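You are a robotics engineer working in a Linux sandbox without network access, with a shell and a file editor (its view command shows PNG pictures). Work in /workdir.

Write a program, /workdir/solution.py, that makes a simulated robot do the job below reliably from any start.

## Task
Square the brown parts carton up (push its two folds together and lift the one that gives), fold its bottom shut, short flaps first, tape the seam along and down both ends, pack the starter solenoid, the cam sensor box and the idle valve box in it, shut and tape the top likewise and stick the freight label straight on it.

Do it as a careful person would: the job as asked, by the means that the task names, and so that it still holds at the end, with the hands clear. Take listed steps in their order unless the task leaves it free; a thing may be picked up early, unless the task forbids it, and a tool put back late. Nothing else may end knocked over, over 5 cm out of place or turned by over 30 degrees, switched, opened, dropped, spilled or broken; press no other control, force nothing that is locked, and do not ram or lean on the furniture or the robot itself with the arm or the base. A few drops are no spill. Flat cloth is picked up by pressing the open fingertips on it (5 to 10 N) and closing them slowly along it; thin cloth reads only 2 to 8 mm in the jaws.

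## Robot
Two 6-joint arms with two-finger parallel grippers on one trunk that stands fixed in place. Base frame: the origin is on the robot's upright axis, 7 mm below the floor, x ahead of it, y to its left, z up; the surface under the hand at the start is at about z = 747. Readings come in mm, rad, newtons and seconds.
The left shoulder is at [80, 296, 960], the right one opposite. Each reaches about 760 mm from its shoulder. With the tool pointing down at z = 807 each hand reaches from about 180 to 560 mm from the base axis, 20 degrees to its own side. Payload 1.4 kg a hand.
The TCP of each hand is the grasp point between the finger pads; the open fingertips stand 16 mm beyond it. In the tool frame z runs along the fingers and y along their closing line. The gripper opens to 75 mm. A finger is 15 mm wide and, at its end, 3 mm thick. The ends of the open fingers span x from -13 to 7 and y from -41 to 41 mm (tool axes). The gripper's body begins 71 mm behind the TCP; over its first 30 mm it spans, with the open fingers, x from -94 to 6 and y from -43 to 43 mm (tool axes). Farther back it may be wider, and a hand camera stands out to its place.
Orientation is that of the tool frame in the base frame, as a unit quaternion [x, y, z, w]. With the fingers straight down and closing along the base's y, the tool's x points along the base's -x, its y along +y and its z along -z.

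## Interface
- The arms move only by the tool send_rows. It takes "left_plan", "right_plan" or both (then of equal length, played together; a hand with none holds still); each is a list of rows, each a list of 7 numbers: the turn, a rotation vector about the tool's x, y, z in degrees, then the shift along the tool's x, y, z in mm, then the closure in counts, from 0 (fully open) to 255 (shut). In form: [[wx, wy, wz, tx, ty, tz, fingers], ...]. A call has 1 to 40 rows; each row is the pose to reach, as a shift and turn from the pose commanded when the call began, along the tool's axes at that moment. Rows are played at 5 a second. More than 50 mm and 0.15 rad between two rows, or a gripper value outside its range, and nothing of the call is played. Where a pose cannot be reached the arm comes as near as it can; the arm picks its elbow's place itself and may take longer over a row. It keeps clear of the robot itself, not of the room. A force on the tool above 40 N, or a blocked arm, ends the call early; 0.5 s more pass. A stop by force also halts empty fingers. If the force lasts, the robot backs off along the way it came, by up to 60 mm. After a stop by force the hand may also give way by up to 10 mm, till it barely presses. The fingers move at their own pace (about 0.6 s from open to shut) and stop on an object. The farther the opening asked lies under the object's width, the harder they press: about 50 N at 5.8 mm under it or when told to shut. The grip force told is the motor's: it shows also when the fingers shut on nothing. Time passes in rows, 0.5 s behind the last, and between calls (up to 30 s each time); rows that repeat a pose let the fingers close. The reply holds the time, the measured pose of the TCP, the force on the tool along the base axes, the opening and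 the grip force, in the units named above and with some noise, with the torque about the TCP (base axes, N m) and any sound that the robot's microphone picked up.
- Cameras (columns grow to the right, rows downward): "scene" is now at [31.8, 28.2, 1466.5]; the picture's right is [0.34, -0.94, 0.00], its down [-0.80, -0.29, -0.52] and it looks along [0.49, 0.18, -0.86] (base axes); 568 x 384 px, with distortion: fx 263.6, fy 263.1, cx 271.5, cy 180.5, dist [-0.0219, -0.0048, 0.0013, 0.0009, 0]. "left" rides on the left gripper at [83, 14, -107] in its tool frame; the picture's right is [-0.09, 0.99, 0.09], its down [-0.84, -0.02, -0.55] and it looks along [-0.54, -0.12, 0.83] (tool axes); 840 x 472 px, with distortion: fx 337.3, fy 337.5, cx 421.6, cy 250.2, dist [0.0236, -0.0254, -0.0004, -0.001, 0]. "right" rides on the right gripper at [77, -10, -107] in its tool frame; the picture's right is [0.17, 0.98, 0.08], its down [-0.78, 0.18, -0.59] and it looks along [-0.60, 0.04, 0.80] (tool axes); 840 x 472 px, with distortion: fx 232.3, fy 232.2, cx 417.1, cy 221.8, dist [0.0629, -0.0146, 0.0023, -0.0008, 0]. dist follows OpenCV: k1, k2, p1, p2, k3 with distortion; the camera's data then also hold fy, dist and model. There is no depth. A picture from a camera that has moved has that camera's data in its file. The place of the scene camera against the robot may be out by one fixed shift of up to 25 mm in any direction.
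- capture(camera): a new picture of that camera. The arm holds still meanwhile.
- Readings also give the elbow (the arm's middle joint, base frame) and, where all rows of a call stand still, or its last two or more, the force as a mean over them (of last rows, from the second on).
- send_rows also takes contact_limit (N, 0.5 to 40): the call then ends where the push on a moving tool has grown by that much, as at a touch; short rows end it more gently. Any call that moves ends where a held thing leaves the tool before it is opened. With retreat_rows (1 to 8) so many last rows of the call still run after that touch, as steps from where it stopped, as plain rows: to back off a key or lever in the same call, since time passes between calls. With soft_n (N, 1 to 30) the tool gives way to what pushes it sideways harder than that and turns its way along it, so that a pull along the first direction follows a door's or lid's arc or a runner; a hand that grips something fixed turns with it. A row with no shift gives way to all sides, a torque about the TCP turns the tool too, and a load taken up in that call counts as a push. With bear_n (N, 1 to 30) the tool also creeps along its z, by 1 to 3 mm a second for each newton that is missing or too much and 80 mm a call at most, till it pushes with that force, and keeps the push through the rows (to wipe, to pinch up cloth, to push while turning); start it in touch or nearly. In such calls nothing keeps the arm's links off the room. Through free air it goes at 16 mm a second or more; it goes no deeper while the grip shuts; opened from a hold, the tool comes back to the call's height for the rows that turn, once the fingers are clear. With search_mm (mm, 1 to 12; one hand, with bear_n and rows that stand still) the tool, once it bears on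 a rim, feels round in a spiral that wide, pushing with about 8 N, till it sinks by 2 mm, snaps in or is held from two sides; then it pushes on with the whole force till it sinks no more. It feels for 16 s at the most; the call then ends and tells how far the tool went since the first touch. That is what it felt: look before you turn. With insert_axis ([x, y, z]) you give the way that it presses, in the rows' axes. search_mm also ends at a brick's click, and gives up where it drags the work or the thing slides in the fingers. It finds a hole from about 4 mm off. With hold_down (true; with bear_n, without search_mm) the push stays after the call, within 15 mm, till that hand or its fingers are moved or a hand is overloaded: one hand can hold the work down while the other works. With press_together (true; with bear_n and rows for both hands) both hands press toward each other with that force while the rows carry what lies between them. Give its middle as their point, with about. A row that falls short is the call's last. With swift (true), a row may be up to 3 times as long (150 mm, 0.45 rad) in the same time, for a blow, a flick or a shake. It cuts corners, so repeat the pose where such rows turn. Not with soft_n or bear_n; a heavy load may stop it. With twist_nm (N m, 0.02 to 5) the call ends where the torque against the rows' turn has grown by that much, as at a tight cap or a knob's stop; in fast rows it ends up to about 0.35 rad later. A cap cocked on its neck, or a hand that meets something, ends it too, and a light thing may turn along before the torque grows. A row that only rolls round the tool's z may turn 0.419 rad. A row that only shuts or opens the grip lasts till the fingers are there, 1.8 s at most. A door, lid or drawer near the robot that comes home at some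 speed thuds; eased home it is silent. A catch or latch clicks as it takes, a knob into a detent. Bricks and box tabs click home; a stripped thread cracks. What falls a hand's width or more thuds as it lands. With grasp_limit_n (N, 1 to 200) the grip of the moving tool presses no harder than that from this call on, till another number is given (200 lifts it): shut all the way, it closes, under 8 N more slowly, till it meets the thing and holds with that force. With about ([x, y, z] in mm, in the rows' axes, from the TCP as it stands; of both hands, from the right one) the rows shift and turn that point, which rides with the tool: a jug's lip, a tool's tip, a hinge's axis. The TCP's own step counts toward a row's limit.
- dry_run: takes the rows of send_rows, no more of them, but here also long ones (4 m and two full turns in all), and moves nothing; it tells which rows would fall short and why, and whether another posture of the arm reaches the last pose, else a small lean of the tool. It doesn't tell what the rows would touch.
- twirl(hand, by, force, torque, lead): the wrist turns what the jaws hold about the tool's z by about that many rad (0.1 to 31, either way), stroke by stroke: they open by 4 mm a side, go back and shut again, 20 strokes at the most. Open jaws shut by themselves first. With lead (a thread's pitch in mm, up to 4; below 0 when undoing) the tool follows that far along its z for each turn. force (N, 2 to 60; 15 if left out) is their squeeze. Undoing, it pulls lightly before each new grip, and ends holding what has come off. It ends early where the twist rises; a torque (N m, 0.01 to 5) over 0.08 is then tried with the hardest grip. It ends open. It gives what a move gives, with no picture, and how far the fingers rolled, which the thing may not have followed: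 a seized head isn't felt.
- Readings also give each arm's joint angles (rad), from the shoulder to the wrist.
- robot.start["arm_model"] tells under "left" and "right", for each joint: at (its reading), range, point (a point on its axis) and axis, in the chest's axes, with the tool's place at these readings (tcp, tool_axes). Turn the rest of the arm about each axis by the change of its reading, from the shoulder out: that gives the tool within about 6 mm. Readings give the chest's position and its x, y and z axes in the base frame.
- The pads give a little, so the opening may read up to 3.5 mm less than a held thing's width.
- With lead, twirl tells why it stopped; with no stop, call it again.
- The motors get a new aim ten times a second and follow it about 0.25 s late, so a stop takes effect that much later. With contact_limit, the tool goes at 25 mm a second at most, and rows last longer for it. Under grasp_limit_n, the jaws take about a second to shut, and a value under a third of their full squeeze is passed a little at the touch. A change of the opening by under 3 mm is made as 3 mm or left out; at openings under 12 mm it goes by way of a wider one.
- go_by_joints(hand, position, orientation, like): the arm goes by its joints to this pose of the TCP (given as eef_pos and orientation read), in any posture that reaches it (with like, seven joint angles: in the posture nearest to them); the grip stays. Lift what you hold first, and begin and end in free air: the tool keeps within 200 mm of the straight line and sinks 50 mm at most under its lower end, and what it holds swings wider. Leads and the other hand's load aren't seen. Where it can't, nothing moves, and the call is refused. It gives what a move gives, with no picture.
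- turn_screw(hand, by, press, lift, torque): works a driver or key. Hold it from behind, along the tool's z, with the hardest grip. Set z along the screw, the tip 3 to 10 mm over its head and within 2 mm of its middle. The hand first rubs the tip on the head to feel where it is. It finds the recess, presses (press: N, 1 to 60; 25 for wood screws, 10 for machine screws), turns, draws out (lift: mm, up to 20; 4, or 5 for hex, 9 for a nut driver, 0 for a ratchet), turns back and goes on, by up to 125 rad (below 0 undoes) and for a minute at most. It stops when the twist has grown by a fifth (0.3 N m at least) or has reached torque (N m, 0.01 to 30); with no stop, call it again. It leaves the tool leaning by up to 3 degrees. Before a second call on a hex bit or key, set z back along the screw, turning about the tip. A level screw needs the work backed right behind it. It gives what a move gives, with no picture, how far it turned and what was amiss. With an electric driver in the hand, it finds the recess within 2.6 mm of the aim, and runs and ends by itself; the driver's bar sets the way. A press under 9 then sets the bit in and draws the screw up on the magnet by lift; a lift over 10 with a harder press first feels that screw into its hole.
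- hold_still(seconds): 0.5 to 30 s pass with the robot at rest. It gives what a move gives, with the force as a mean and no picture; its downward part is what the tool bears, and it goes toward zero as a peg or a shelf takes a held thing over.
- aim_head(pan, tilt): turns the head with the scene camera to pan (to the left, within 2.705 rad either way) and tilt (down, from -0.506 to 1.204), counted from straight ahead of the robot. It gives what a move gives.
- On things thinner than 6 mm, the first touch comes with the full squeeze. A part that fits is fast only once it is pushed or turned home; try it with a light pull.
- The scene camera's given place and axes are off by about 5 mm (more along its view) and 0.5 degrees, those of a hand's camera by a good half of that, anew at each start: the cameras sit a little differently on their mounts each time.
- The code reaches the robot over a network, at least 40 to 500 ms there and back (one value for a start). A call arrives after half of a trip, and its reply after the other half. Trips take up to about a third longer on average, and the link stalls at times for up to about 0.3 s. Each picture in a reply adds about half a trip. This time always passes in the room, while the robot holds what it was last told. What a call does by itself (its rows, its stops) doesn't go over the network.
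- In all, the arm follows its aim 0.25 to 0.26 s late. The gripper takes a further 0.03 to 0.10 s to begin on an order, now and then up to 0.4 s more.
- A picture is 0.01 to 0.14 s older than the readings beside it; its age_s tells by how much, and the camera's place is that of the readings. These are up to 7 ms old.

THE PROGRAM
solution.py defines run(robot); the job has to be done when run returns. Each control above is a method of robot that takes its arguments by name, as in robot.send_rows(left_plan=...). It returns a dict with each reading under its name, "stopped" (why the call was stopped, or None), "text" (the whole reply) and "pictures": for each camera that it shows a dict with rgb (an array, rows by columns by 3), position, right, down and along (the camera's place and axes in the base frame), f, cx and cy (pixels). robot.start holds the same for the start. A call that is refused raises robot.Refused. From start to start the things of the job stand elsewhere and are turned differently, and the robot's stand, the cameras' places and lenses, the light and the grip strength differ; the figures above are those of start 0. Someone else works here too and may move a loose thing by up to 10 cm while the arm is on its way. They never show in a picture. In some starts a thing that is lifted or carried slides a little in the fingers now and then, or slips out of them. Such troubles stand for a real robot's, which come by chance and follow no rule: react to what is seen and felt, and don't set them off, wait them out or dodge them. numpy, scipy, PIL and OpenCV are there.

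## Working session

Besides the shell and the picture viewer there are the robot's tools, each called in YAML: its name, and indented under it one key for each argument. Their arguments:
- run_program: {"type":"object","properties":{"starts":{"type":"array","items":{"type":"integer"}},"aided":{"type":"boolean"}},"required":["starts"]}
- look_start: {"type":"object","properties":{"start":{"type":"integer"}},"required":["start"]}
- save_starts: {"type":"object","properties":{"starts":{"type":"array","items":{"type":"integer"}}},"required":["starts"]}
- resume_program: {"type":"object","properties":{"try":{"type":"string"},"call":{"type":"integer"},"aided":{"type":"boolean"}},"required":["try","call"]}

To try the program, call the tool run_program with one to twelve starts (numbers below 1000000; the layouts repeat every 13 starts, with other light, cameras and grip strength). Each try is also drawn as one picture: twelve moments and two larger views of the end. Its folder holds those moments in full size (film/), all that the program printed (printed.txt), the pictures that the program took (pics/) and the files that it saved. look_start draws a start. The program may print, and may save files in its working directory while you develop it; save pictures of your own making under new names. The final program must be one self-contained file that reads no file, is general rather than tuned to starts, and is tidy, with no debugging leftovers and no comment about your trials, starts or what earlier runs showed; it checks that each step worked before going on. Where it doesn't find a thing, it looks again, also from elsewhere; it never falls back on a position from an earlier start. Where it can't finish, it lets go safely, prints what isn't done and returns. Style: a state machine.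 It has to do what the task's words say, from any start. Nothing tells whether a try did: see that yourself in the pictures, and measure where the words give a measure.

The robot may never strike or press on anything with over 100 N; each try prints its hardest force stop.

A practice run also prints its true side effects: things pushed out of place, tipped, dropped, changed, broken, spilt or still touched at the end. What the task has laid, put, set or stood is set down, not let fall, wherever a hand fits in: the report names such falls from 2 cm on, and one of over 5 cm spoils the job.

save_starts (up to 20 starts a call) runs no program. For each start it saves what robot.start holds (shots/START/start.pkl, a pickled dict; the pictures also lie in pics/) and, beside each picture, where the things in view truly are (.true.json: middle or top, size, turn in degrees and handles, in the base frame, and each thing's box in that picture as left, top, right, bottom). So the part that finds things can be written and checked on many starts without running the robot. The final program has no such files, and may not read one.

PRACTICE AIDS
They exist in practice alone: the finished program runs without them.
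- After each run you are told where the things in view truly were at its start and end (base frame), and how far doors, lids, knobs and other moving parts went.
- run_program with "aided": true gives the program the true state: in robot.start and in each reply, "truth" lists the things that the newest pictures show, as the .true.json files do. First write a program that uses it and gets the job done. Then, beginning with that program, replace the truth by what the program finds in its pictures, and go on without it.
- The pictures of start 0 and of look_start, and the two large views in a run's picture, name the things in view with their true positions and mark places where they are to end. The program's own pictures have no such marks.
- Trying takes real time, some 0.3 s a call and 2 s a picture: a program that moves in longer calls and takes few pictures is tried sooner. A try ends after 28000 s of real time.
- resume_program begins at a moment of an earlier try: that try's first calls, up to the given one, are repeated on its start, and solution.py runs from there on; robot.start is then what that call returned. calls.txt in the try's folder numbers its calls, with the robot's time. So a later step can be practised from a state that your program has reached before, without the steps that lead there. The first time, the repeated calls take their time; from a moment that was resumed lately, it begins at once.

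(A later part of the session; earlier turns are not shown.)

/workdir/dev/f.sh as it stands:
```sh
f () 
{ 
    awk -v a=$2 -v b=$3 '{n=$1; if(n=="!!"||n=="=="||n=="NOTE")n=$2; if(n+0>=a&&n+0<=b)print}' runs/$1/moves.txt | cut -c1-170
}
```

```bash
cd /workdir; . dev/f.sh; f 093_start66 244 273; grep -n "" runs/093_start66/log.txt | tail -20 | cut -c1-260; cat dev/wrap.py
```

```text
  245 roll_over<turn_over l[380 6 844] d[-2 -2 2] r[-1 -1 -1] F[0 5 1] o0.0 r[356 -192 844] d[-1 1 1] r[1 0 1] F[-1 -6 1] o0.0
  247 roll_over<turn_over l[392 7 821] d[-1 1 -1] r[0 0 0] F[1 5 0] o0.0 r[367 -191 823] d[-2 2 2] r[0 0 1] F[0 -5 0] o0.0
  248 roll_over<turn_over l[394 23 820] d[-1 -1 -2] r[0 0 0] F[1 -1 -2] o0.0 r[368 -210 821] d[0 1 -1] r[0 1 0] F[0 1 0] o0.0
  249 travel<park l[333 428 1003] d[0 -2 -2] r[0 0 0] F[-2 -1 -2] o0.0
  250 travel<park r[164 -613 1006] d[2 1 -2] r[1 0 0] F[0 -1 0] o0.0
251  seen 0 [383 -91 -4] d [5 2 2] 90 [0 0 0 0] [71 31] |  |[375 -15 790] y-5 t90
== 252 pack 0 653 s cpu 47
252 restage [1 0 0]
252  place restage [400 150 -5] 2
  253 travel<fetch l[501 169 845] d[10 -1 -4] r[-1 -3 0] F[0 1 0] o70.8
254  confirm starter solenoid [496 170 -5] [505 168 -4] 1.04 0 T[494 160 761 -4 0]
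  255 descend<fetch l[504 155 793] d[4 -13 28] r[-1 -2 -1] F[-1 -2 10] o70.8
!! 255 a pose is out of the left hand's reach @ descend<fetch<restage<pack
== 255 pack 1 665 s cpu 51
  256 withdraw<step l[504 155 793] d[4 -13 28] r[-1 -2 -1] F[0 -3 9] o70.8 r[164 -613 1006] d[2 1 -2] r[1 0 0] F[0 -1 -1] o0.0
  257 withdraw<step l[504 154 794] d[4 -15 28] r[-2 -2 -1] F[-1 -4 9] o74.4
  258 back_off<withdraw l[495 170 860] d[2 -2 -2] r[0 0 0] F[1 -1 0] o74.8
  259 travel<park l[333 430 1003] d[0 0 -3] r[0 0 0] F[1 0 0] o74.8
260  seen 0 [383 -91 -4] d [0 0 0] 90 [0 0 0 0] [73] |  |[375 -15 790] y-5 t90
260 seek_all_over
261  locate starter solenoid [497 170 -4] 1.02 0.72 T[494 160 761 -4 0]
261 restage [1 0 0]
261  place restage [400 150 -4] 2
  262 travel<fetch l[503 167 844] d[12 -4 -5] r[-1 -3 0] F[-2 0 0] o70.8
263  confirm starter solenoid [497 170 -4] [505 168 -4] 1.03 0 T[494 160 761 -4 0]
  264 descend<fetch l[505 156 794] d[5 -12 29] r[-2 -2 -1] F[1 -4 8] o70.4
!! 264 a pose is out of the left hand's reach @ descend<fetch<restage<pack
== 264 pack 2 687 s cpu 56
  265 withdraw<step l[505 156 794] d[5 -12 29] r[-2 -2 -1] F[1 -4 10] o70.4 r[164 -613 1006] d[2 1 -2] r[1 0 0] F[0 0 -1] o0.0
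  266 withdraw<step l[505 153 793] d[5 -15 28] r[-2 -3 -1] F[0 -4 8] o74.8
  267 back_off<withdraw l[492 168 859] d[-2 -3 -3] r[0 0 0] F[6 -2 0] o75.2
  268 travel<park l[335 430 1005] d[1 0 -1] r[0 0 0] F[2 0 0] o75.2
269  seen 0 [383 -91 -4] d [0 0 0] 90 [0 0 0 0] [69] |  |[375 -15 790] y-5 t90
269 seek_all_over
270  locate starter solenoid [496 171 -3] 1.01 0.73 T[494 160 761 -4 0]
270 restage [1 0 0]
270  place restage [400 150 -3] 1
  271 travel<fetch l[509 166 847] d[19 -5 -5] r[-1 -5 0] F[-1 0 0] o71.2
272  confirm starter solenoid [496 171 -3] [505 168 -4] 1.03 0 T[494 160 761 -4 0]
  273 descend<fetch l[507 155 795] d[6 -14 28] r[-2 -3 0] F[-1 -3 7] o70.8
!! 273 a pose is out of the left hand's reach @ descend<fetch<restage<pack
62:252  place restage [400 150 -5] 2
63:254  confirm starter solenoid [496 170 -5] [505 168 -4] 1.04 0 T[494 160 761 -4 0]
64:!! 255 a pose is out of the left hand's reach @ descend<fetch<restage<pack
65:== 255 pack 1 665 s cpu 51
66:260  seen 0 [383 -91 -4] d [0 0 0] 90 [0 0 0 0] [73] |  |[375 -15 790] y-5 t90
67:260 seek_all_over
68:261  locate starter solenoid [497 170 -4] 1.02 0.72 T[494 160 761 -4 0]
69:261 restage [1 0 0]
70:261  place restage [400 150 -4] 2
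71:263  confirm starter solenoid [497 170 -4] [505 168 -4] 1.03 0 T[494 160 761 -4 0]
72:!! 264 a pose is out of the left hand's reach @ descend<fetch<restage<pack
73:== 264 pack 2 687 s cpu 56
74:269  seen 0 [383 -91 -4] d [0 0 0] 90 [0 0 0 0] [69] |  |[375 -15 790] y-5 t90
75:269 seek_all_over
76:270  locate starter solenoid [496 171 -3] 1.01 0.73 T[494 160 761 -4 0]
77:270 restage [1 0 0]
78:270  place restage [400 150 -3] 1
79:272  confirm starter solenoid [496 171 -3] [505 168 -4] 1.03 0 T[494 160 761 -4 0]
80:!! 273 a pose is out of the left hand's reach @ descend<fetch<restage<pack
81:END 273 pack 710 s cpu 62
import pickle, base64, io, sys, time, traceback, zlib
np.set_printoptions(precision=1,suppress=True,linewidth=170)
def log(*a,f='log.txt'):
    with open(f,'a') as o: print(*a,file=o)
    if f=='log.txt': log(*a,f='moves.txt')
def I(a): return '['+' '.join(str(int(round(x))) for x in a)+']'
class Spy:
    def __init__(s,robot,n=0):
        s.r=robot; s.n=n; s.start=robot.start; s.Refused=robot.Refused; s.truth={}; s.fresh=set(); s.eat(robot.start)
    def eat(s,r):
        s.fresh=set()
        for t in r.get('truth') or []:
            k=t['name'].replace('brown parts carton ','').replace('brown parts ',''); s.truth[k]=t; s.fresh.add(k)
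    def __getattr__(s,name):
        def f(**k):
            r=getattr(s.r,name)(**k); s.n+=1; s.eat(r)

            ex=[l for l in r['text'].split('\n') if not l.startswith(('left_','right_','chest','head pan','clock','taken','stops so far','stopped in','heard: rip','heard: snap')) and 'joints allow' not in l]
            if ex: log('NOTE',s.n,ex)
            return r
        return f
def angles(sp):
    ab=lambda k:''.join(w[0] for w in k.split()[:2])
    c=sp.truth.get('carton') if 'carton' in sp.fresh else None
    w=[(180-sp.truth[k]['now'] if k[0]=='b' else sp.truth[k]['now']) for k in sorted(sp.fresh) if k.endswith('wall')]
    return (f"W={w[-1]:.0f} " if w else '')+' '.join(f"{ab(k)}={sp.truth[k]['now']:.0f}" for k in sorted(sp.fresh,key=lambda k:k.split()[::-1]) if k.endswith('flap') and abs(sp.truth[k]['now'])>1.5)+(f" |{I(c['centre'])} y{c['yaw']:.0f} t{c['tilt']}" if c else '')
Job.bottom_brightness=-np.inf; Thing.seen_close=False; Arm.adrift=False; Arm.shunned=()
class Pk(pickle.Pickler):
    def persistent_id(s,o):
        if isinstance(o,Spy): return 'SPY'
        if isinstance(o,type) and issubclass(o,Exception): return 'Failed'
        if isinstance(o,type) and globals().get(o.__name__) is o: return o.__name__
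        if isinstance(o,np.ndarray) and o.size>100000: return 'NONE'
class Uk(pickle.Unpickler):
    def persistent_load(s,k): return globals().get(k)
def dumps(o):
    b=io.BytesIO(); Pk(b).dump(o); return zlib.compress(b.getvalue())
def loads(b): return Uk(io.BytesIO(zlib.decompress(b))).load()
def checkpoint(job,tag='ck'): open(f'{tag}_{SPY.n:03d}.pkl','wb').write(dumps(dict(job=job,n=SPY.n,truth=SPY.truth)))
def around(owner,name):
    def deco(w):
        f=globals()[name] if owner is None else getattr(owner,name)
        g=lambda *a,**k:w(f,*a,**k)
        if owner is None: globals()[name]=g
        else: setattr(owner,name,g)
    return deco
def caller(n=2):
    return '<'.join([f.name for f in traceback.extract_stack()[::-1] if f.name not in ('<lambda>','_','caller','play','move','swing','grip','go','look','survey','work')][:n])
def P3(P): return I([*P[:2,3],heading(P[:3,0])])
@around(Rig,'play')
def _(f,rig,paths,*a,**k):
    try: return f(rig,paths,*a,**k)
    finally: log(' ',SPY.n,caller(),*[f"{h[0]}{I(rig.tool(h)[:3,3])} d{I((rig.tool(h)-rig.aim(h))[:3,3])} r{I(np.degrees(rotvec(rig.tool(h)[:3,:3]@rig.aim(h)[:3,:3].T)))} F{I(rig.reading[h+'_ft_force'])} o{rig.opening(h):.1f}" for h in paths],*rig.heard,f='moves.txt')
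@around(Rig,'look')
def _(f,rig,camera='scene'):
    v=f(rig,camera); rig.last_view=(camera,v.T); checkpoint(JOB,'v'); return v
SHARES=[]
@around(None,'fit_outline')
def _(f,*a,**k):
    r=f(*a,**k); SHARES.append(r[1]); return r
@around(Job,'look')
def _(f,job,*others):
    c=job.carton; K=c.K; del SHARES[:]; r='X'
    try: r=f(job,*others); return r
    finally:
        log(SPY.n,' seen',r,P3(c.K),'d',I([*(c.K-K)[:2,3],wrap(heading(c.K[:3,0])-heading(K[:3,0]))]),round(c.square),I(c.bottom if c.K[2,2]>-.5 else c.top),I(100*np.array(SHARES[-1-len(others):])),'|',angles(SPY)); checkpoint(job)
@around(Job,'step')
def _(f,job):
    log('==',SPY.n,job.state,job.tries,round(job.rig.reading['clock']),'s cpu',round(time.process_time())); checkpoint(job); return f(job)
def tinfo(t):
    x=SPY.truth.get({'gun':'red tape gun','feeder':'freight label'}.get(t.name,t.name)); return f"T{I([*x['centre'],x['yaw'],x['tilt']])}" if x else ''
@around(Thing,'locate')
def _(f,t,*a):
    r=f(t,*a); log(SPY.n,' locate',t.name,r and P3(t.P),round(t.scale,2),round(float(t.plainness),2),tinfo(t)); return r
@around(Thing,'confirm')
def _(f,t,*a):
    P=t.P; del SHARES[:]
    try: return f(t,*a)
    finally: log(SPY.n,' confirm',t.name,P3(P),P3(t.P),round(t.scale,2),round(max(SHARES,default=0),2),tinfo(t))
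@around(None,'grasp_seen')
def _(f,rig,t,G):
    r=f(rig,t,G); log(SPY.n,' grasp',r[:3,3]-G[:3,3],np.degrees(rotvec(r[:3,:3]@G[:3,:3].T)),SHARES[-1:] and round(SHARES[-1],2)); return r
@around(None,'roomiest')
def _(f,*a):
    r=f(*a)
    if 'standing' not in caller(3): log(SPY.n,' place',caller(1),P3(r[0]) if r[0].ndim==2 else I(r[0]),round(r[1]))
    return r
@around(Stroke,'go')
def _(f,s,*keys):
    r=f(s,*keys); log('    roller',I(keys[-1]),I(s.roller()),f='moves.txt'); return r
def _trace(name):
    @around(None,name)
    def _(f,*a,**k):
        log(SPY.n,name,*[P3(x) if isinstance(x,np.ndarray) and x.shape==(4,4) else x for x in a[2:4] if isinstance(x,int) or isinstance(x,np.ndarray) and x.shape==(4,4)]); return f(*a,**k)
for _n in 'steady press_shut drag square_up carry bend tuck push_down move_gun tape roll_over restage put_in tow latch lay_label rub_label seek_all_over'.split(): _trace(_n)
@around(Failed,'__init__')
def _(f,e,*a): f(e,*a); log('!!',SPY.n,a[0][:110],'@',caller(4))
def run(robot):
    global SPY,JOB
    if 'CK' in globals():
        d=loads(base64.b64decode(CK)); SPY=Spy(robot,d['n']); SPY.truth={**d['truth'],**SPY.truth}; JOB=d['job']; JOB.rig.robot=SPY; JOB.troubles=(Failed,robot.Refused); JOB.tries=0
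    else: SPY=Spy(robot); JOB=Job(SPY)
    try:
        if 'main' in globals(): return main(JOB)
        if 'CK' in globals() and JOB.carton is not None: JOB.look()
        if 'UNTIL' in globals():
            JOB.TRIES=globals().get('TRIES',2)
            while JOB.state not in (UNTIL,'done') and JOB.step(): pass
        else: JOB.run()
    except Exception as e: log('CRASH',' < '.join(f'{f.name}:{f.line[:70]}' for f in traceback.extract_tb(e.__traceback__)[:0:-1] if f.name not in ('_','<lambda>')),repr(e))
    log('END',SPY.n,JOB.state,round(JOB.rig.reading['clock']),'s cpu',round(time.process_time())); checkpoint(JOB)
@around(None,'route')
def _(f,rig,hand,goal,skip,width):
    try: return f(rig,hand,goal,skip,width)
    except Failed:
        q=np.array([rig.joints(hand),goal]); names=[*rig.room,'arm']
        log('   route',*q,{n:I(g) for n in names for g in [clearance(rig,hand,q,[m for m in names if m!=n],width)] if g.min()<25}); checkpoint(JOB,'route'); raise
```

View /workdir/runs/093_start66/film.png

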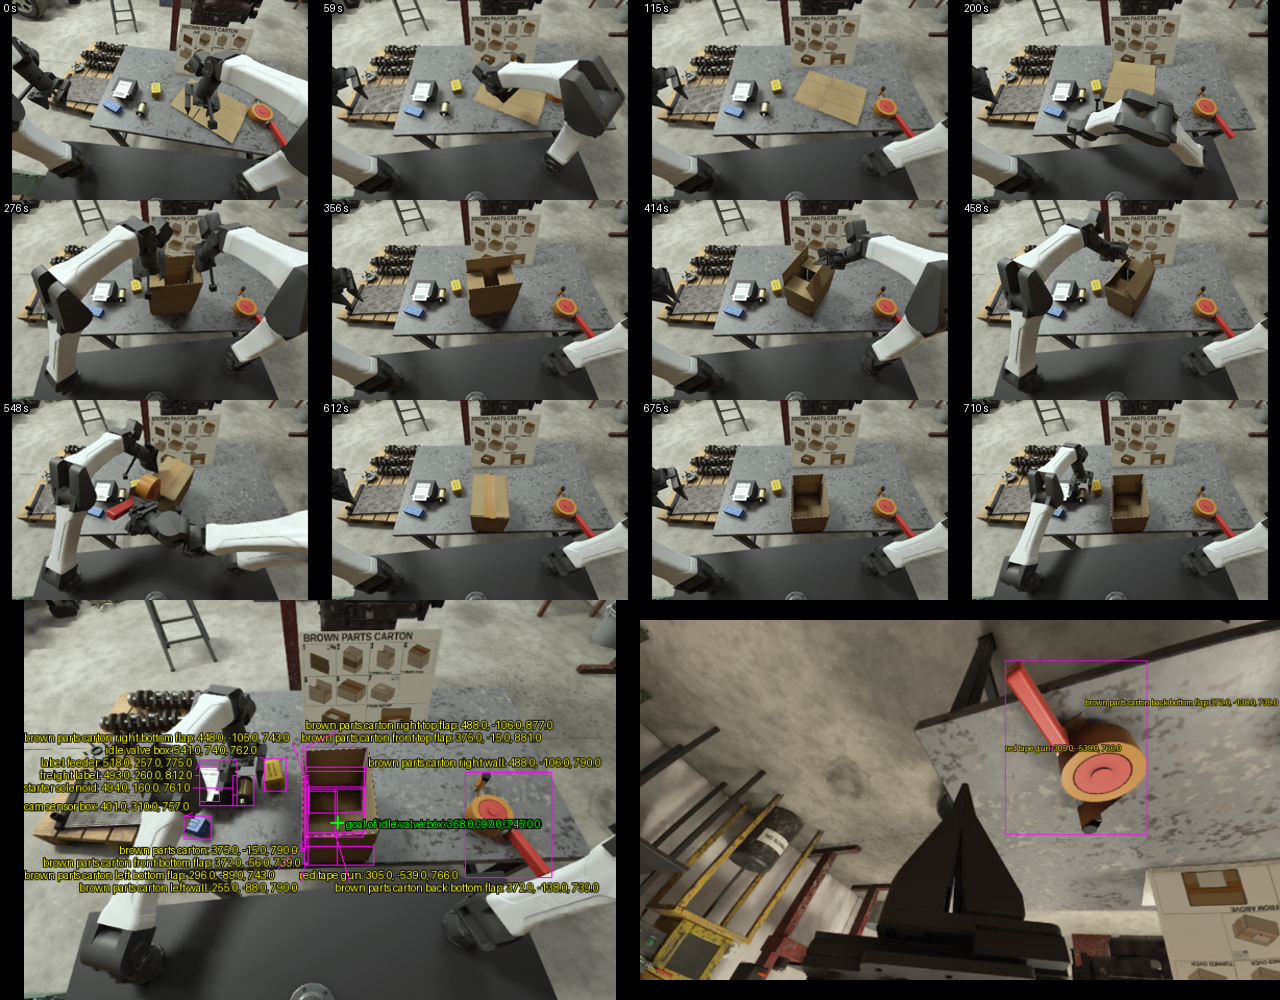

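```bash
cd /workdir; . dev/f.sh; grep -n "cam sensor" runs/093_start67/log.txt | head -8 | cut -c1-200; echo; f 093_start70 250 282; echo; f 093_start76 252 286
```

```text
11:52  locate cam sensor box [596 21 100] 0.96 0.67 T[597 25 766 97 0]
94:!! 282 the cam sensor box is out of reach @ restage<pack<step<run
99:285  locate cam sensor box False 0.96 0.67 T[601 28 766 99 0]
100:287  locate cam sensor box False 0.96 0.67 T[601 28 766 99 0]
101:289  locate cam sensor box False 0.96 0.67 T[601 28 766 99 0]
102:291  locate cam sensor box False 0.96 0.67 T[601 28 766 99 0]
103:293  locate cam sensor box False 0.96 0.67 T[601 28 766 99 0]
104:295  locate cam sensor box False 0.96 0.67 T[601 28 766 99 0]

  250 travel<park r[163 -585 998] d[-1 1 -5] r[0 0 0] F[1 0 0] o0.0
251  seen 0 [400 -71 -6] d [0 1 1] 90 [0 0 0 0] [79 53] |  |[407 7 785] y-6 t90
== 252 pack 0 607 s cpu 39
252 put_in [1 0 0]
  253 travel<fetch l[381 226 849] d[0 1 2] r[0 0 0] F[-1 0 1] o67.7
254  confirm starter solenoid [381 224 78] [378 223 77] 0.99 0 T[384 223 757 78 0]
  255 descend<fetch l[379 224 765] d[1 0 3] r[0 0 0] F[0 0 0] o67.7
  256 fetch<put_in l[378 224 764] d[0 0 1] r[0 0 0] F[0 0 1] o0.0
!! 256 the starter solenoid is not in the hand as it should be @ check_held<fetch<put_in<pack
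== 256 pack 1 623 s cpu 42
  257 withdraw<step l[378 224 764] d[0 0 1] r[0 0 0] F[0 1 0] o0.0 r[163 -585 998] d[-1 1 -5] r[0 0 0] F[0 0 0] o0.0
  258 withdraw<step l[378 224 764] d[0 0 1] r[0 0 0] F[0 0 0] o19.9
  259 back_off<withdraw l[381 242 853] d[-1 0 -2] r[0 0 0] F[0 0 0] o19.9
  260 travel<park l[325 429 1005] d[-2 -1 -2] r[0 0 0] F[0 0 0] o19.9
261  locate starter solenoid [368 150 76] 1.0 0.73 T[372 150 757 76 0]
261  seen 0 [400 -72 -6] d [0 0 0] 90 [0 0 0 0] [78] |  |[407 7 785] y-6 t90
261 seek_all_over
262  locate starter solenoid [369 150 75] 0.97 0.73 T[372 150 757 76 0]
262 put_in [1 0 0]
  263 travel<fetch l[370 153 850] d[1 2 2] r[0 0 0] F[1 -1 1] o68.6
264  confirm starter solenoid [369 150 75] [366 150 75] 0.99 0 T[372 150 757 76 0]
  265 descend<fetch l[367 150 765] d[1 -1 2] r[0 0 0] F[2 0 -1] o68.6
  266 fetch<put_in l[366 150 764] d[0 -1 1] r[0 0 0] F[0 1 0] o39.6
!! 267 a move ended early, stopped in row 6 (left hand): the held thing left the tool @ check_arrival<fetch<put_in<pack
  267 fetch<put_in l[372 146 821] d[9 -6 9] r[-2 -2 0] F[0 1 -1] o15.1
  268 fetch<put_in l[372 146 821] d[8 -6 9] r[-2 -2 0] F[0 0 0] o0.0
!! 268 the starter solenoid is not in the hand as it should be @ check_held<fetch<put_in<pack
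== 268 pack 2 654 s cpu 46
  269 withdraw<step l[372 146 821] d[8 -6 9] r[-2 -2 0] F[-1 1 0] o0.0 r[163 -585 998] d[0 0 0] r[0 0 0] F[1 0 0] o0.0
  270 withdraw<step l[372 146 821] d[8 -6 9] r[-2 -2 0] F[1 0 0] o19.9
  271 back_off<withdraw l[375 165 910] d[0 0 -2] r[0 0 0] F[0 0 -1] o19.9
  272 travel<park l[326 429 1005] d[0 -1 -2] r[0 0 0] F[-1 0 -1] o19.9
275  locate starter solenoid [368 114 127] 0.96 0.85 T[370 113 757 130 0]
275  seen 0 [400 -72 -6] d [0 0 0] 90 [0 0 0 0] [78] |  |[407 7 785] y-6 t90
275 seek_all_over
276  locate starter solenoid [366 112 125] 0.99 0.87 T[370 113 757 130 0]
276 put_in [1 0 0]
  277 travel<fetch l[364 112 852] d[-1 -1 4] r[0 0 0] F[0 -1 0] o69.4
278  confirm starter solenoid [366 112 125] [367 113 130] 0.97 0 T[370 113 757 130 0]
  279 descend<fetch l[367 112 765] d[1 -1 2] r[0 0 0] F[1 0 1] o69.4
  280 fetch<put_in l[367 113 764] d[0 -1 1] r[0 0 0] F[-2 1 3] o39.6
  281 fetch<put_in l[368 112 812] d[1 -1 -1] r[0 0 0] F[0 0 -4] o39.6
  282 travel<put_in l[440 -99 970] d[0 -3 6] r[-1 -1 -1] F[0 2 -5] o39.6

== 252 pack 0 621 s cpu 46
252 put_in [7 0 0]
  253 travel<fetch l[387 140 856] d[1 1 0] r[0 0 0] F[-1 1 0] o70.5
254  confirm starter solenoid [381 132 -128] [384 135 -131] 1.02 0 T[385 127 763 -130 0]
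  255 descend<fetch l[389 140 772] d[1 -1 2] r[0 0 0] F[0 1 0] o70.5
  256 fetch<put_in l[389 140 770] d[0 0 0] r[0 0 0] F[1 -1 0] o45.8
!! 257 a move ended early, stopped in row 6 (left hand): the held thing left the tool @ check_arrival<fetch<put_in<pack
  257 fetch<put_in l[391 136 830] d[3 -5 10] r[-1 -1 0] F[1 0 0] o0.4
  258 fetch<put_in l[391 136 830] d[3 -5 10] r[-1 -1 0] F[2 1 0] o0.4
!! 258 the starter solenoid is not in the hand as it should be @ check_held<fetch<put_in<pack
== 258 pack 1 642 s cpu 49
  259 withdraw<step l[391 136 830] d[3 -5 10] r[-1 -1 0] F[0 0 0] o0.4 r[165 -580 1000] d[0 0 0] r[0 0 0] F[0 -1 -1] o0.0
  260 withdraw<step l[391 137 830] d[3 -4 10] r[-1 -1 0] F[0 -1 0] o20.6
  261 back_off<withdraw l[401 152 916] d[-2 -1 -4] r[0 0 0] F[0 0 0] o20.6
  262 travel<park l[328 433 1007] d[-1 -1 0] r[0 0 0] F[0 0 -1] o20.6
265  locate starter solenoid [401 128 -157] 1.07 0.54 T[404 126 762 -157 90]
265  seen 0 [402 -72 -16] d [0 0 0] 90 [0 0 0 0] [82] |  |[424 6 791] y-15 t90
265 seek_all_over
266  locate starter solenoid [401 129 -158] 1.07 0.54 T[404 126 762 -157 90]
266 put_in [4 0 0]
  267 travel<fetch l[396 124 859] d[-2 -3 2] r[0 0 0] F[0 -1 0] o73.3
268  confirm starter solenoid [401 129 -158] [401 130 -157] 1.09 0 T[404 126 762 -157 90]
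  269 descend<fetch l[398 128 775] d[0 -1 3] r[0 0 0] F[0 0 0] o73.3
  270 fetch<put_in l[398 128 774] d[0 -1 1] r[0 0 0] F[0 -1 1] o43.9
!! 271 a move ended early, stopped in row 5 (left hand): the held thing left the tool @ check_arrival<fetch<put_in<pack
  271 fetch<put_in l[408 124 832] d[13 -6 13] r[-1 -3 0] F[3 -1 -1] o0.0
  272 fetch<put_in l[408 124 832] d[13 -5 13] r[-1 -3 0] F[0 -1 0] o0.0
!! 272 the starter solenoid is not in the hand as it should be @ check_held<fetch<put_in<pack
== 272 pack 2 674 s cpu 53
  273 withdraw<step l[408 124 832] d[13 -5 13] r[-1 -3 0] F[2 0 0] o0.0 r[165 -580 1000] d[0 0 0] r[0 0 0] F[0 1 0] o0.0
  274 withdraw<step l[409 125 832] d[13 -5 13] r[-1 -3 0] F[0 0 0] o19.9
  275 back_off<withdraw l[388 120 920] d[-1 2 -2] r[0 0 0] F[0 0 -1] o19.9
  276 travel<park l[329 437 1003] d[0 3 -4] r[0 0 0] F[0 0 1] o19.9
279  seen 0 [402 -72 -16] d [0 0 0] 90 [0 0 0 0] [82] |  |[424 6 791] y-15 t90
279 seek_all_over
280  locate starter solenoid [397 133 -158] 1.07 0.55 T[400 130 762 -156 90]
280 put_in [4 0 0]
  281 travel<fetch l[394 131 858] d[0 0 1] r[0 0 0] F[0 0 0] o72.8
282  confirm starter solenoid [397 133 -158] [398 133 -156] 1.09 0 T[400 130 762 -156 90]
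  283 descend<fetch l[394 130 775] d[0 -1 2] r[0 0 0] F[0 0 0] o72.8
  284 fetch<put_in l[394 131 774] d[0 -1 1] r[0 0 0] F[-1 0 0] o43.9
  285 fetch<put_in l[390 133 818] d[-4 2 -5] r[0 1 0] F[0 0 -7] o43.9
  286 travel<put_in l[429 -114 970] d[-4 -1 -4] r[0 1 0] F[-3 3 -6] o43.9
```

View /workdir/runs/093_start67/film.png

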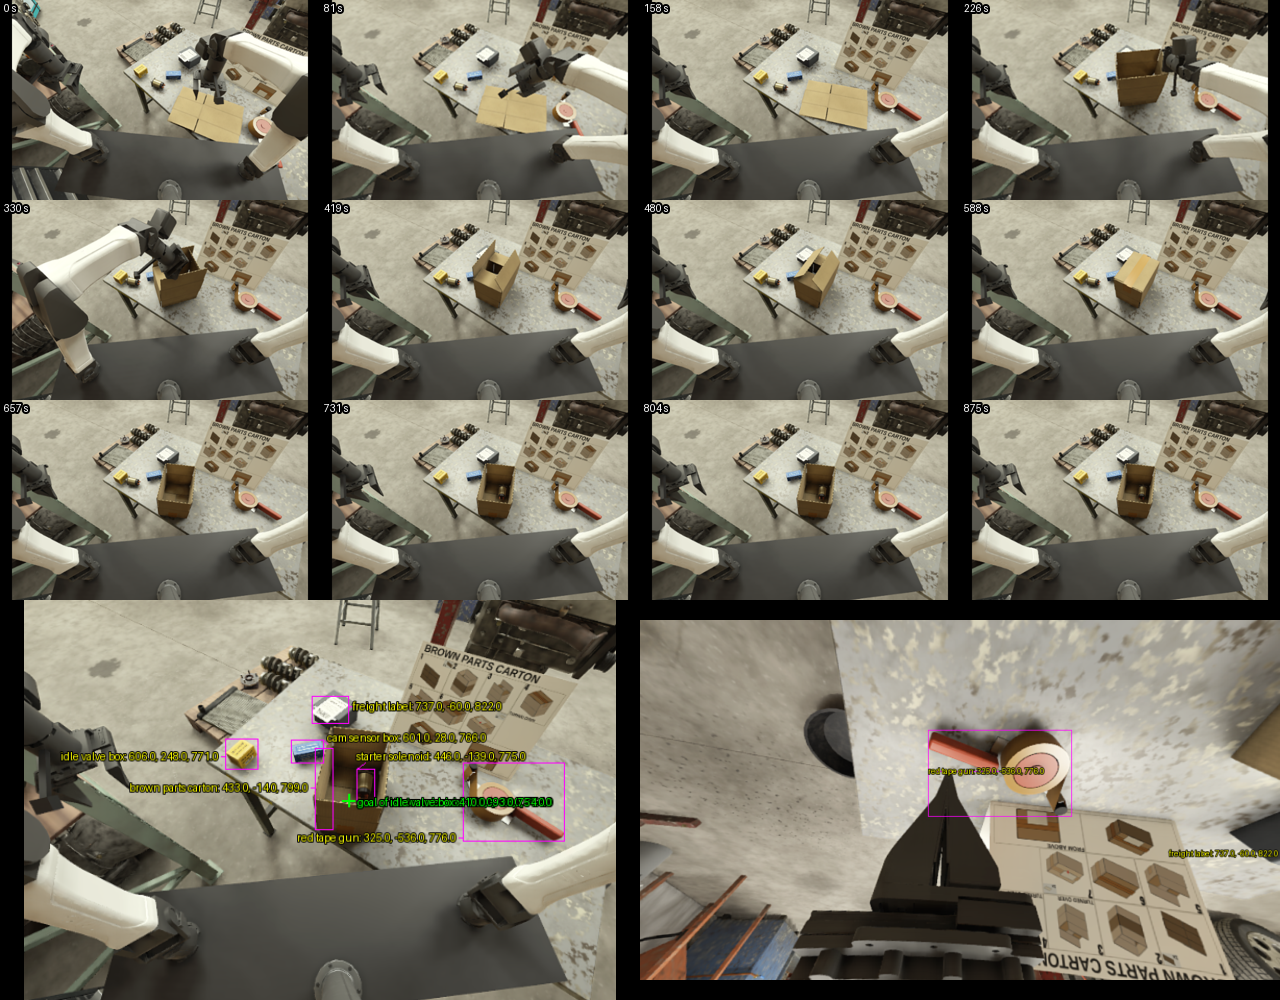

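```bash
cd /workdir; ls runs/093_start76 | grep -v -e '^v_' -e '^ck_'; for d in runs/0[89]*_start*; do if [ -f $d/log.txt ]; then grep -h "left the tool\|not in the hand" $d/log.txt | grep -v "tuck" | sed "s|^|$(basename $d) |; s/a move ended early, //; s/check_arrival<//; s/the held thing left the tool/LEFT/" | cut -c1-130; fi; done; echo; cat runs/0[89]*/log.txt | grep -c "put_in \["
```

```text
calls.txt
film
film.png
log.txt
moves.txt
pics
printed.txt
solution.py
080_start0 STOP 103 stopped in row 3 (left hand): LEFT; the commanded pose is now the measured one
080_start0 STOP 137 stopped in row 3 (right hand): LEFT; the commanded pose is now the measured one
080_start6 STOP 119 stopped in row 3 (left hand): LEFT; the commanded pose is now the measured one
080_start9 STOP 119 stopped in row 3 (left hand): LEFT; the commanded pose is now the measured one
083_start6 !! 188 stopped in row 24 (right hand): LEFT @ travel<reach_for_carton<shut_flaps<tape
084_start44 !! 227 stopped in row 11 (right hand): LEFT @ travel<reach_for_carton<shut_flaps<tape
085_start59 !! 291 stopped in row 4 (left hand): LEFT @ fetch<put_in<pack
090_start66 !! 268 the cam sensor box is not in the hand as it should be @ check_held<fetch<restage<pack
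090_start66 !! 277 the cam sensor box is not in the hand as it should be @ check_held<fetch<restage<pack
090_start70 !! 286 stopped in row 4 (left hand): LEFT @ fetch<put_in<pack
090_start70 !! 311 stopped in row 4 (left hand): LEFT @ fetch<restage<pack
090_start70 !! 325 stopped in row 4 (left hand): LEFT @ fetch<restage<pack
090_start70 !! 339 stopped in row 3 (left hand): LEFT @ fetch<restage<pack
093_start69 !! 382 stopped in row 5 (right hand): LEFT @ bend<fold_long<fold_top_long
093_start69 !! 405 stopped in row 7 (right hand): LEFT @ bend<fold_long<fold_top_long
093_start69 !! 428 stopped in row 6 (right hand): LEFT @ bend<fold_long<fold_top_long
093_start70 !! 256 the starter solenoid is not in the hand as it should be @ check_held<fetch<put_in<pack
093_start70 !! 267 stopped in row 6 (left hand): LEFT @ fetch<put_in<pack
093_start70 !! 268 the starter solenoid is not in the hand as it should be @ check_held<fetch<put_in<pack
093_start74 !! 404 stopped in row 9 (right hand): LEFT @ travel<reach_for_carton<shut_flaps
093_start76 !! 257 stopped in row 6 (left hand): LEFT @ fetch<put_in<pack
093_start76 !! 258 the starter solenoid is not in the hand as it should be @ check_held<fetch<put_in<pack
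093_start76 !! 271 stopped in row 5 (left hand): LEFT @ fetch<put_in<pack
093_start76 !! 272 the starter solenoid is not in the hand as it should be @ check_held<fetch<put_in<pack

83
```

```bash
cd /workdir; . dev/f.sh; f 090_start70 262 340 | grep -v "park\|withdraw\|back_off\|seen\|seek_all\|place" | cut -c1-140 | head -60; f 085_start59 286 293 | cut -c1-140
```

```text
  262 roll_over<turn_over l[414 23 845] d[-2 -1 3] r[0 0 0] F[1 7 0] o0.0 r[391 -174 845] d[0 0 2] r[0 -1 1] F[-1 -7 0] o0.0
  264 roll_over<turn_over l[400 26 818] d[-4 -2 -1] r[0 1 0] F[-1 6 2] o0.0 r[375 -171 819] d[-3 3 1] r[0 1 1] F[-2 -5 0] o0.0
  265 roll_over<turn_over l[407 44 818] d[0 0 -2] r[0 0 0] F[0 0 -3] o0.0 r[374 -191 816] d[-1 0 -2] r[0 0 0] F[0 -1 1] o0.0
== 269 pack 0 631 s cpu 39
269 put_in [1 0 0]
  270 travel<fetch l[381 224 851] d[0 0 2] r[0 0 0] F[0 -1 0] o74.9
271  confirm starter solenoid [381 223 79] [378 223 76] 0.99 0 T[384 223 757 78 0]
  272 fetch<put_in l[378 224 765] d[0 0 1] r[0 0 0] F[0 0 0] o74.9
  273 fetch<put_in l[378 224 764] d[0 0 0] r[0 0 0] F[0 1 0] o39.6
  274 fetch<put_in l[378 223 811] d[0 -1 -3] r[0 0 0] F[0 1 -4] o39.6
  275 travel<put_in l[449 -107 971] d[2 0 6] r[-1 -1 0] F[-1 1 -4] o39.6
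  276 put_in<pack l[441 -116 782] d[2 -2 6] r[-1 -1 0] F[-1 0 -4] o39.6
  277 let_go<put_in l[439 -115 778] d[0 -1 2] r[0 0 0] F[-1 1 2] o39.6
  278 let_go<put_in l[439 -116 779] d[0 -2 3] r[0 0 0] F[1 0 1] o50.6
  279 put_in<pack l[448 -106 962] d[1 1 -3] r[0 1 0] F[1 -1 0] o50.6
== 281 pack 0 670 s cpu 42
281 put_in [6 0 0]
  282 travel<fetch l[523 253 849] d[0 0 -1] r[0 0 0] F[0 0 0] o74.6
283  confirm cam sensor box [527 248 -54] [527 246 -55] 0.96 1.0 T[529 245 752 124 0]
  284 fetch<put_in l[524 251 768] d[0 0 3] r[0 0 0] F[0 0 0] o74.6
  285 fetch<put_in l[524 251 766] d[0 0 1] r[0 0 0] F[0 0 1] o41.3
!! 286 a move ended early, stopped in row 4 (left hand): the held thing left the tool @ check_arrival<fetch<put_in<pack
  286 fetch<put_in l[526 250 817] d[4 -1 5] r[0 -1 0] F[-3 0 0] o10.6
== 286 pack 1 686 s cpu 43
294  locate cam sensor box [525 245 -52] 0.93 0.72 T[528 242 752 126 0]
294 put_in [6 0 0]
  295 travel<fetch l[522 253 853] d[1 2 4] r[0 0 0] F[1 -1 0] o74.9
296  confirm cam sensor box [525 245 -52] [526 244 -53] 0.95 1.0 T[528 242 752 126 0]
  297 fetch<put_in l[523 250 767] d[1 1 2] r[0 -1 0] F[0 0 1] o74.9
  298 fetch<put_in l[521 249 764] d[0 0 -1] r[0 0 0] F[-1 0 1] o41.3
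  299 fetch<put_in l[522 249 813] d[0 0 -2] r[0 0 0] F[-1 0 -1] o41.3
  300 travel<put_in l[445 -56 967] d[2 0 4] r[-1 0 0] F[0 1 0] o41.3
  301 put_in<pack l[453 -50 779] d[2 -1 4] r[0 -1 0] F[-1 2 -1] o41.3
  302 let_go<put_in l[451 -49 776] d[0 0 1] r[0 0 0] F[1 0 2] o41.3
  303 let_go<put_in l[449 -48 772] d[-1 1 -3] r[0 0 0] F[0 -1 0] o52.3
  304 put_in<pack l[445 -55 960] d[2 1 -3] r[0 0 0] F[1 -1 0] o52.3
== 306 pack 0 735 s cpu 46
306 restage [-6 0 0]
  307 travel<fetch l[515 110 865] d[0 2 3] r[0 0 0] F[-1 0 -1] o74.9
308  confirm idle valve box [515 108 -139] [511 106 -137] 0.95 0.98 T[516 104 756 44 0]
  309 fetch<restage l[513 106 780] d[2 0 3] r[0 0 0] F[0 1 0] o74.9
  310 fetch<restage l[512 107 778] d[1 0 1] r[0 0 0] F[0 0 1] o56.4
!! 311 a move ended early, stopped in row 4 (left hand): the held thing left the tool @ check_arrival<fetch<restage<pack
  311 fetch<restage l[517 106 833] d[6 -3 7] r[-1 -2 0] F[-1 0 0] o40.6
== 311 pack 1 752 s cpu 50
320  locate idle valve box [517 106 41] 0.94 0.72 T[517 102 756 43 0]
320 restage [-6 0 0]
  321 travel<fetch l[517 105 861] d[0 -1 -1] r[0 0 0] F[-2 1 0] o74.6
322  confirm idle valve box [517 106 41] [512 104 43] 0.94 1.0 T[517 102 756 43 0]
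  323 fetch<restage l[514 103 780] d[2 -1 3] r[0 0 0] F[1 0 -1] o74.6
  324 fetch<restage l[513 103 778] d[1 -1 1] r[0 0 0] F[-1 0 1] o56.4
!! 325 a move ended early, stopped in row 4 (left hand): the held thing left the tool @ check_arrival<fetch<restage<pack
  325 fetch<restage l[517 102 833] d[6 -3 7] r[-1 -2 0] F[2 -2 0] o25.9
== 325 pack 2 786 s cpu 54
334  locate idle valve box [519 102 -139] 0.95 0.73 T[519 98 756 43 0]
334 restage [-6 0 0]
  335 travel<fetch l[519 102 863] d[0 0 2] r[0 0 0] F[1 0 1] o74.9
336  confirm idle valve box [519 102 -139] [518 103 -136] 0.95 0.91 T[519 98 756 43 0]
  337 fetch<restage l[518 102 780] d[0 0 3] r[0 0 0] F[-1 -1 1] o74.9
  338 fetch<restage l[518 103 779] d[0 0 2] r[0 0 0] F[1 0 1] o53.8
== 286 pack 0 753 s cpu 79
286 put_in [7 0 0]
  287 travel<fetch l[417 300 864] d[0 3 2] r[0 0 0] F[0 0 1] o74.8
288  confirm starter solenoid [421 291 120] [432 294 123] 0.98 0.62 T[422 299 772 122 0]
  289 fetch<put_in l[428 300 780] d[0 0 2] r[0 0 0] F[-2 0 0] o74.8
  290 fetch<put_in l[428 301 779] d[1 0 1] r[0 0 0] F[1 0 0] o40.3
!! 291 a move ended early, stopped in row 4 (left hand): the held thing left the tool @ check_arrival<fetch<put_in<pack
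  291 fetch<put_in l[439 299 841] d[13 -2 12] r[-1 -3 0] F[0 -1 0] o20.5
== 291 pack 1 768 s cpu 80
  292 withdraw<step l[446 299 795] d[18 -2 17] r[-1 -4 0] F[0 1 1] o0.0
  293 withdraw<step l[451 302 796] d[24 1 18] r[0 -5 0] F[1 1 1] o19.8
```

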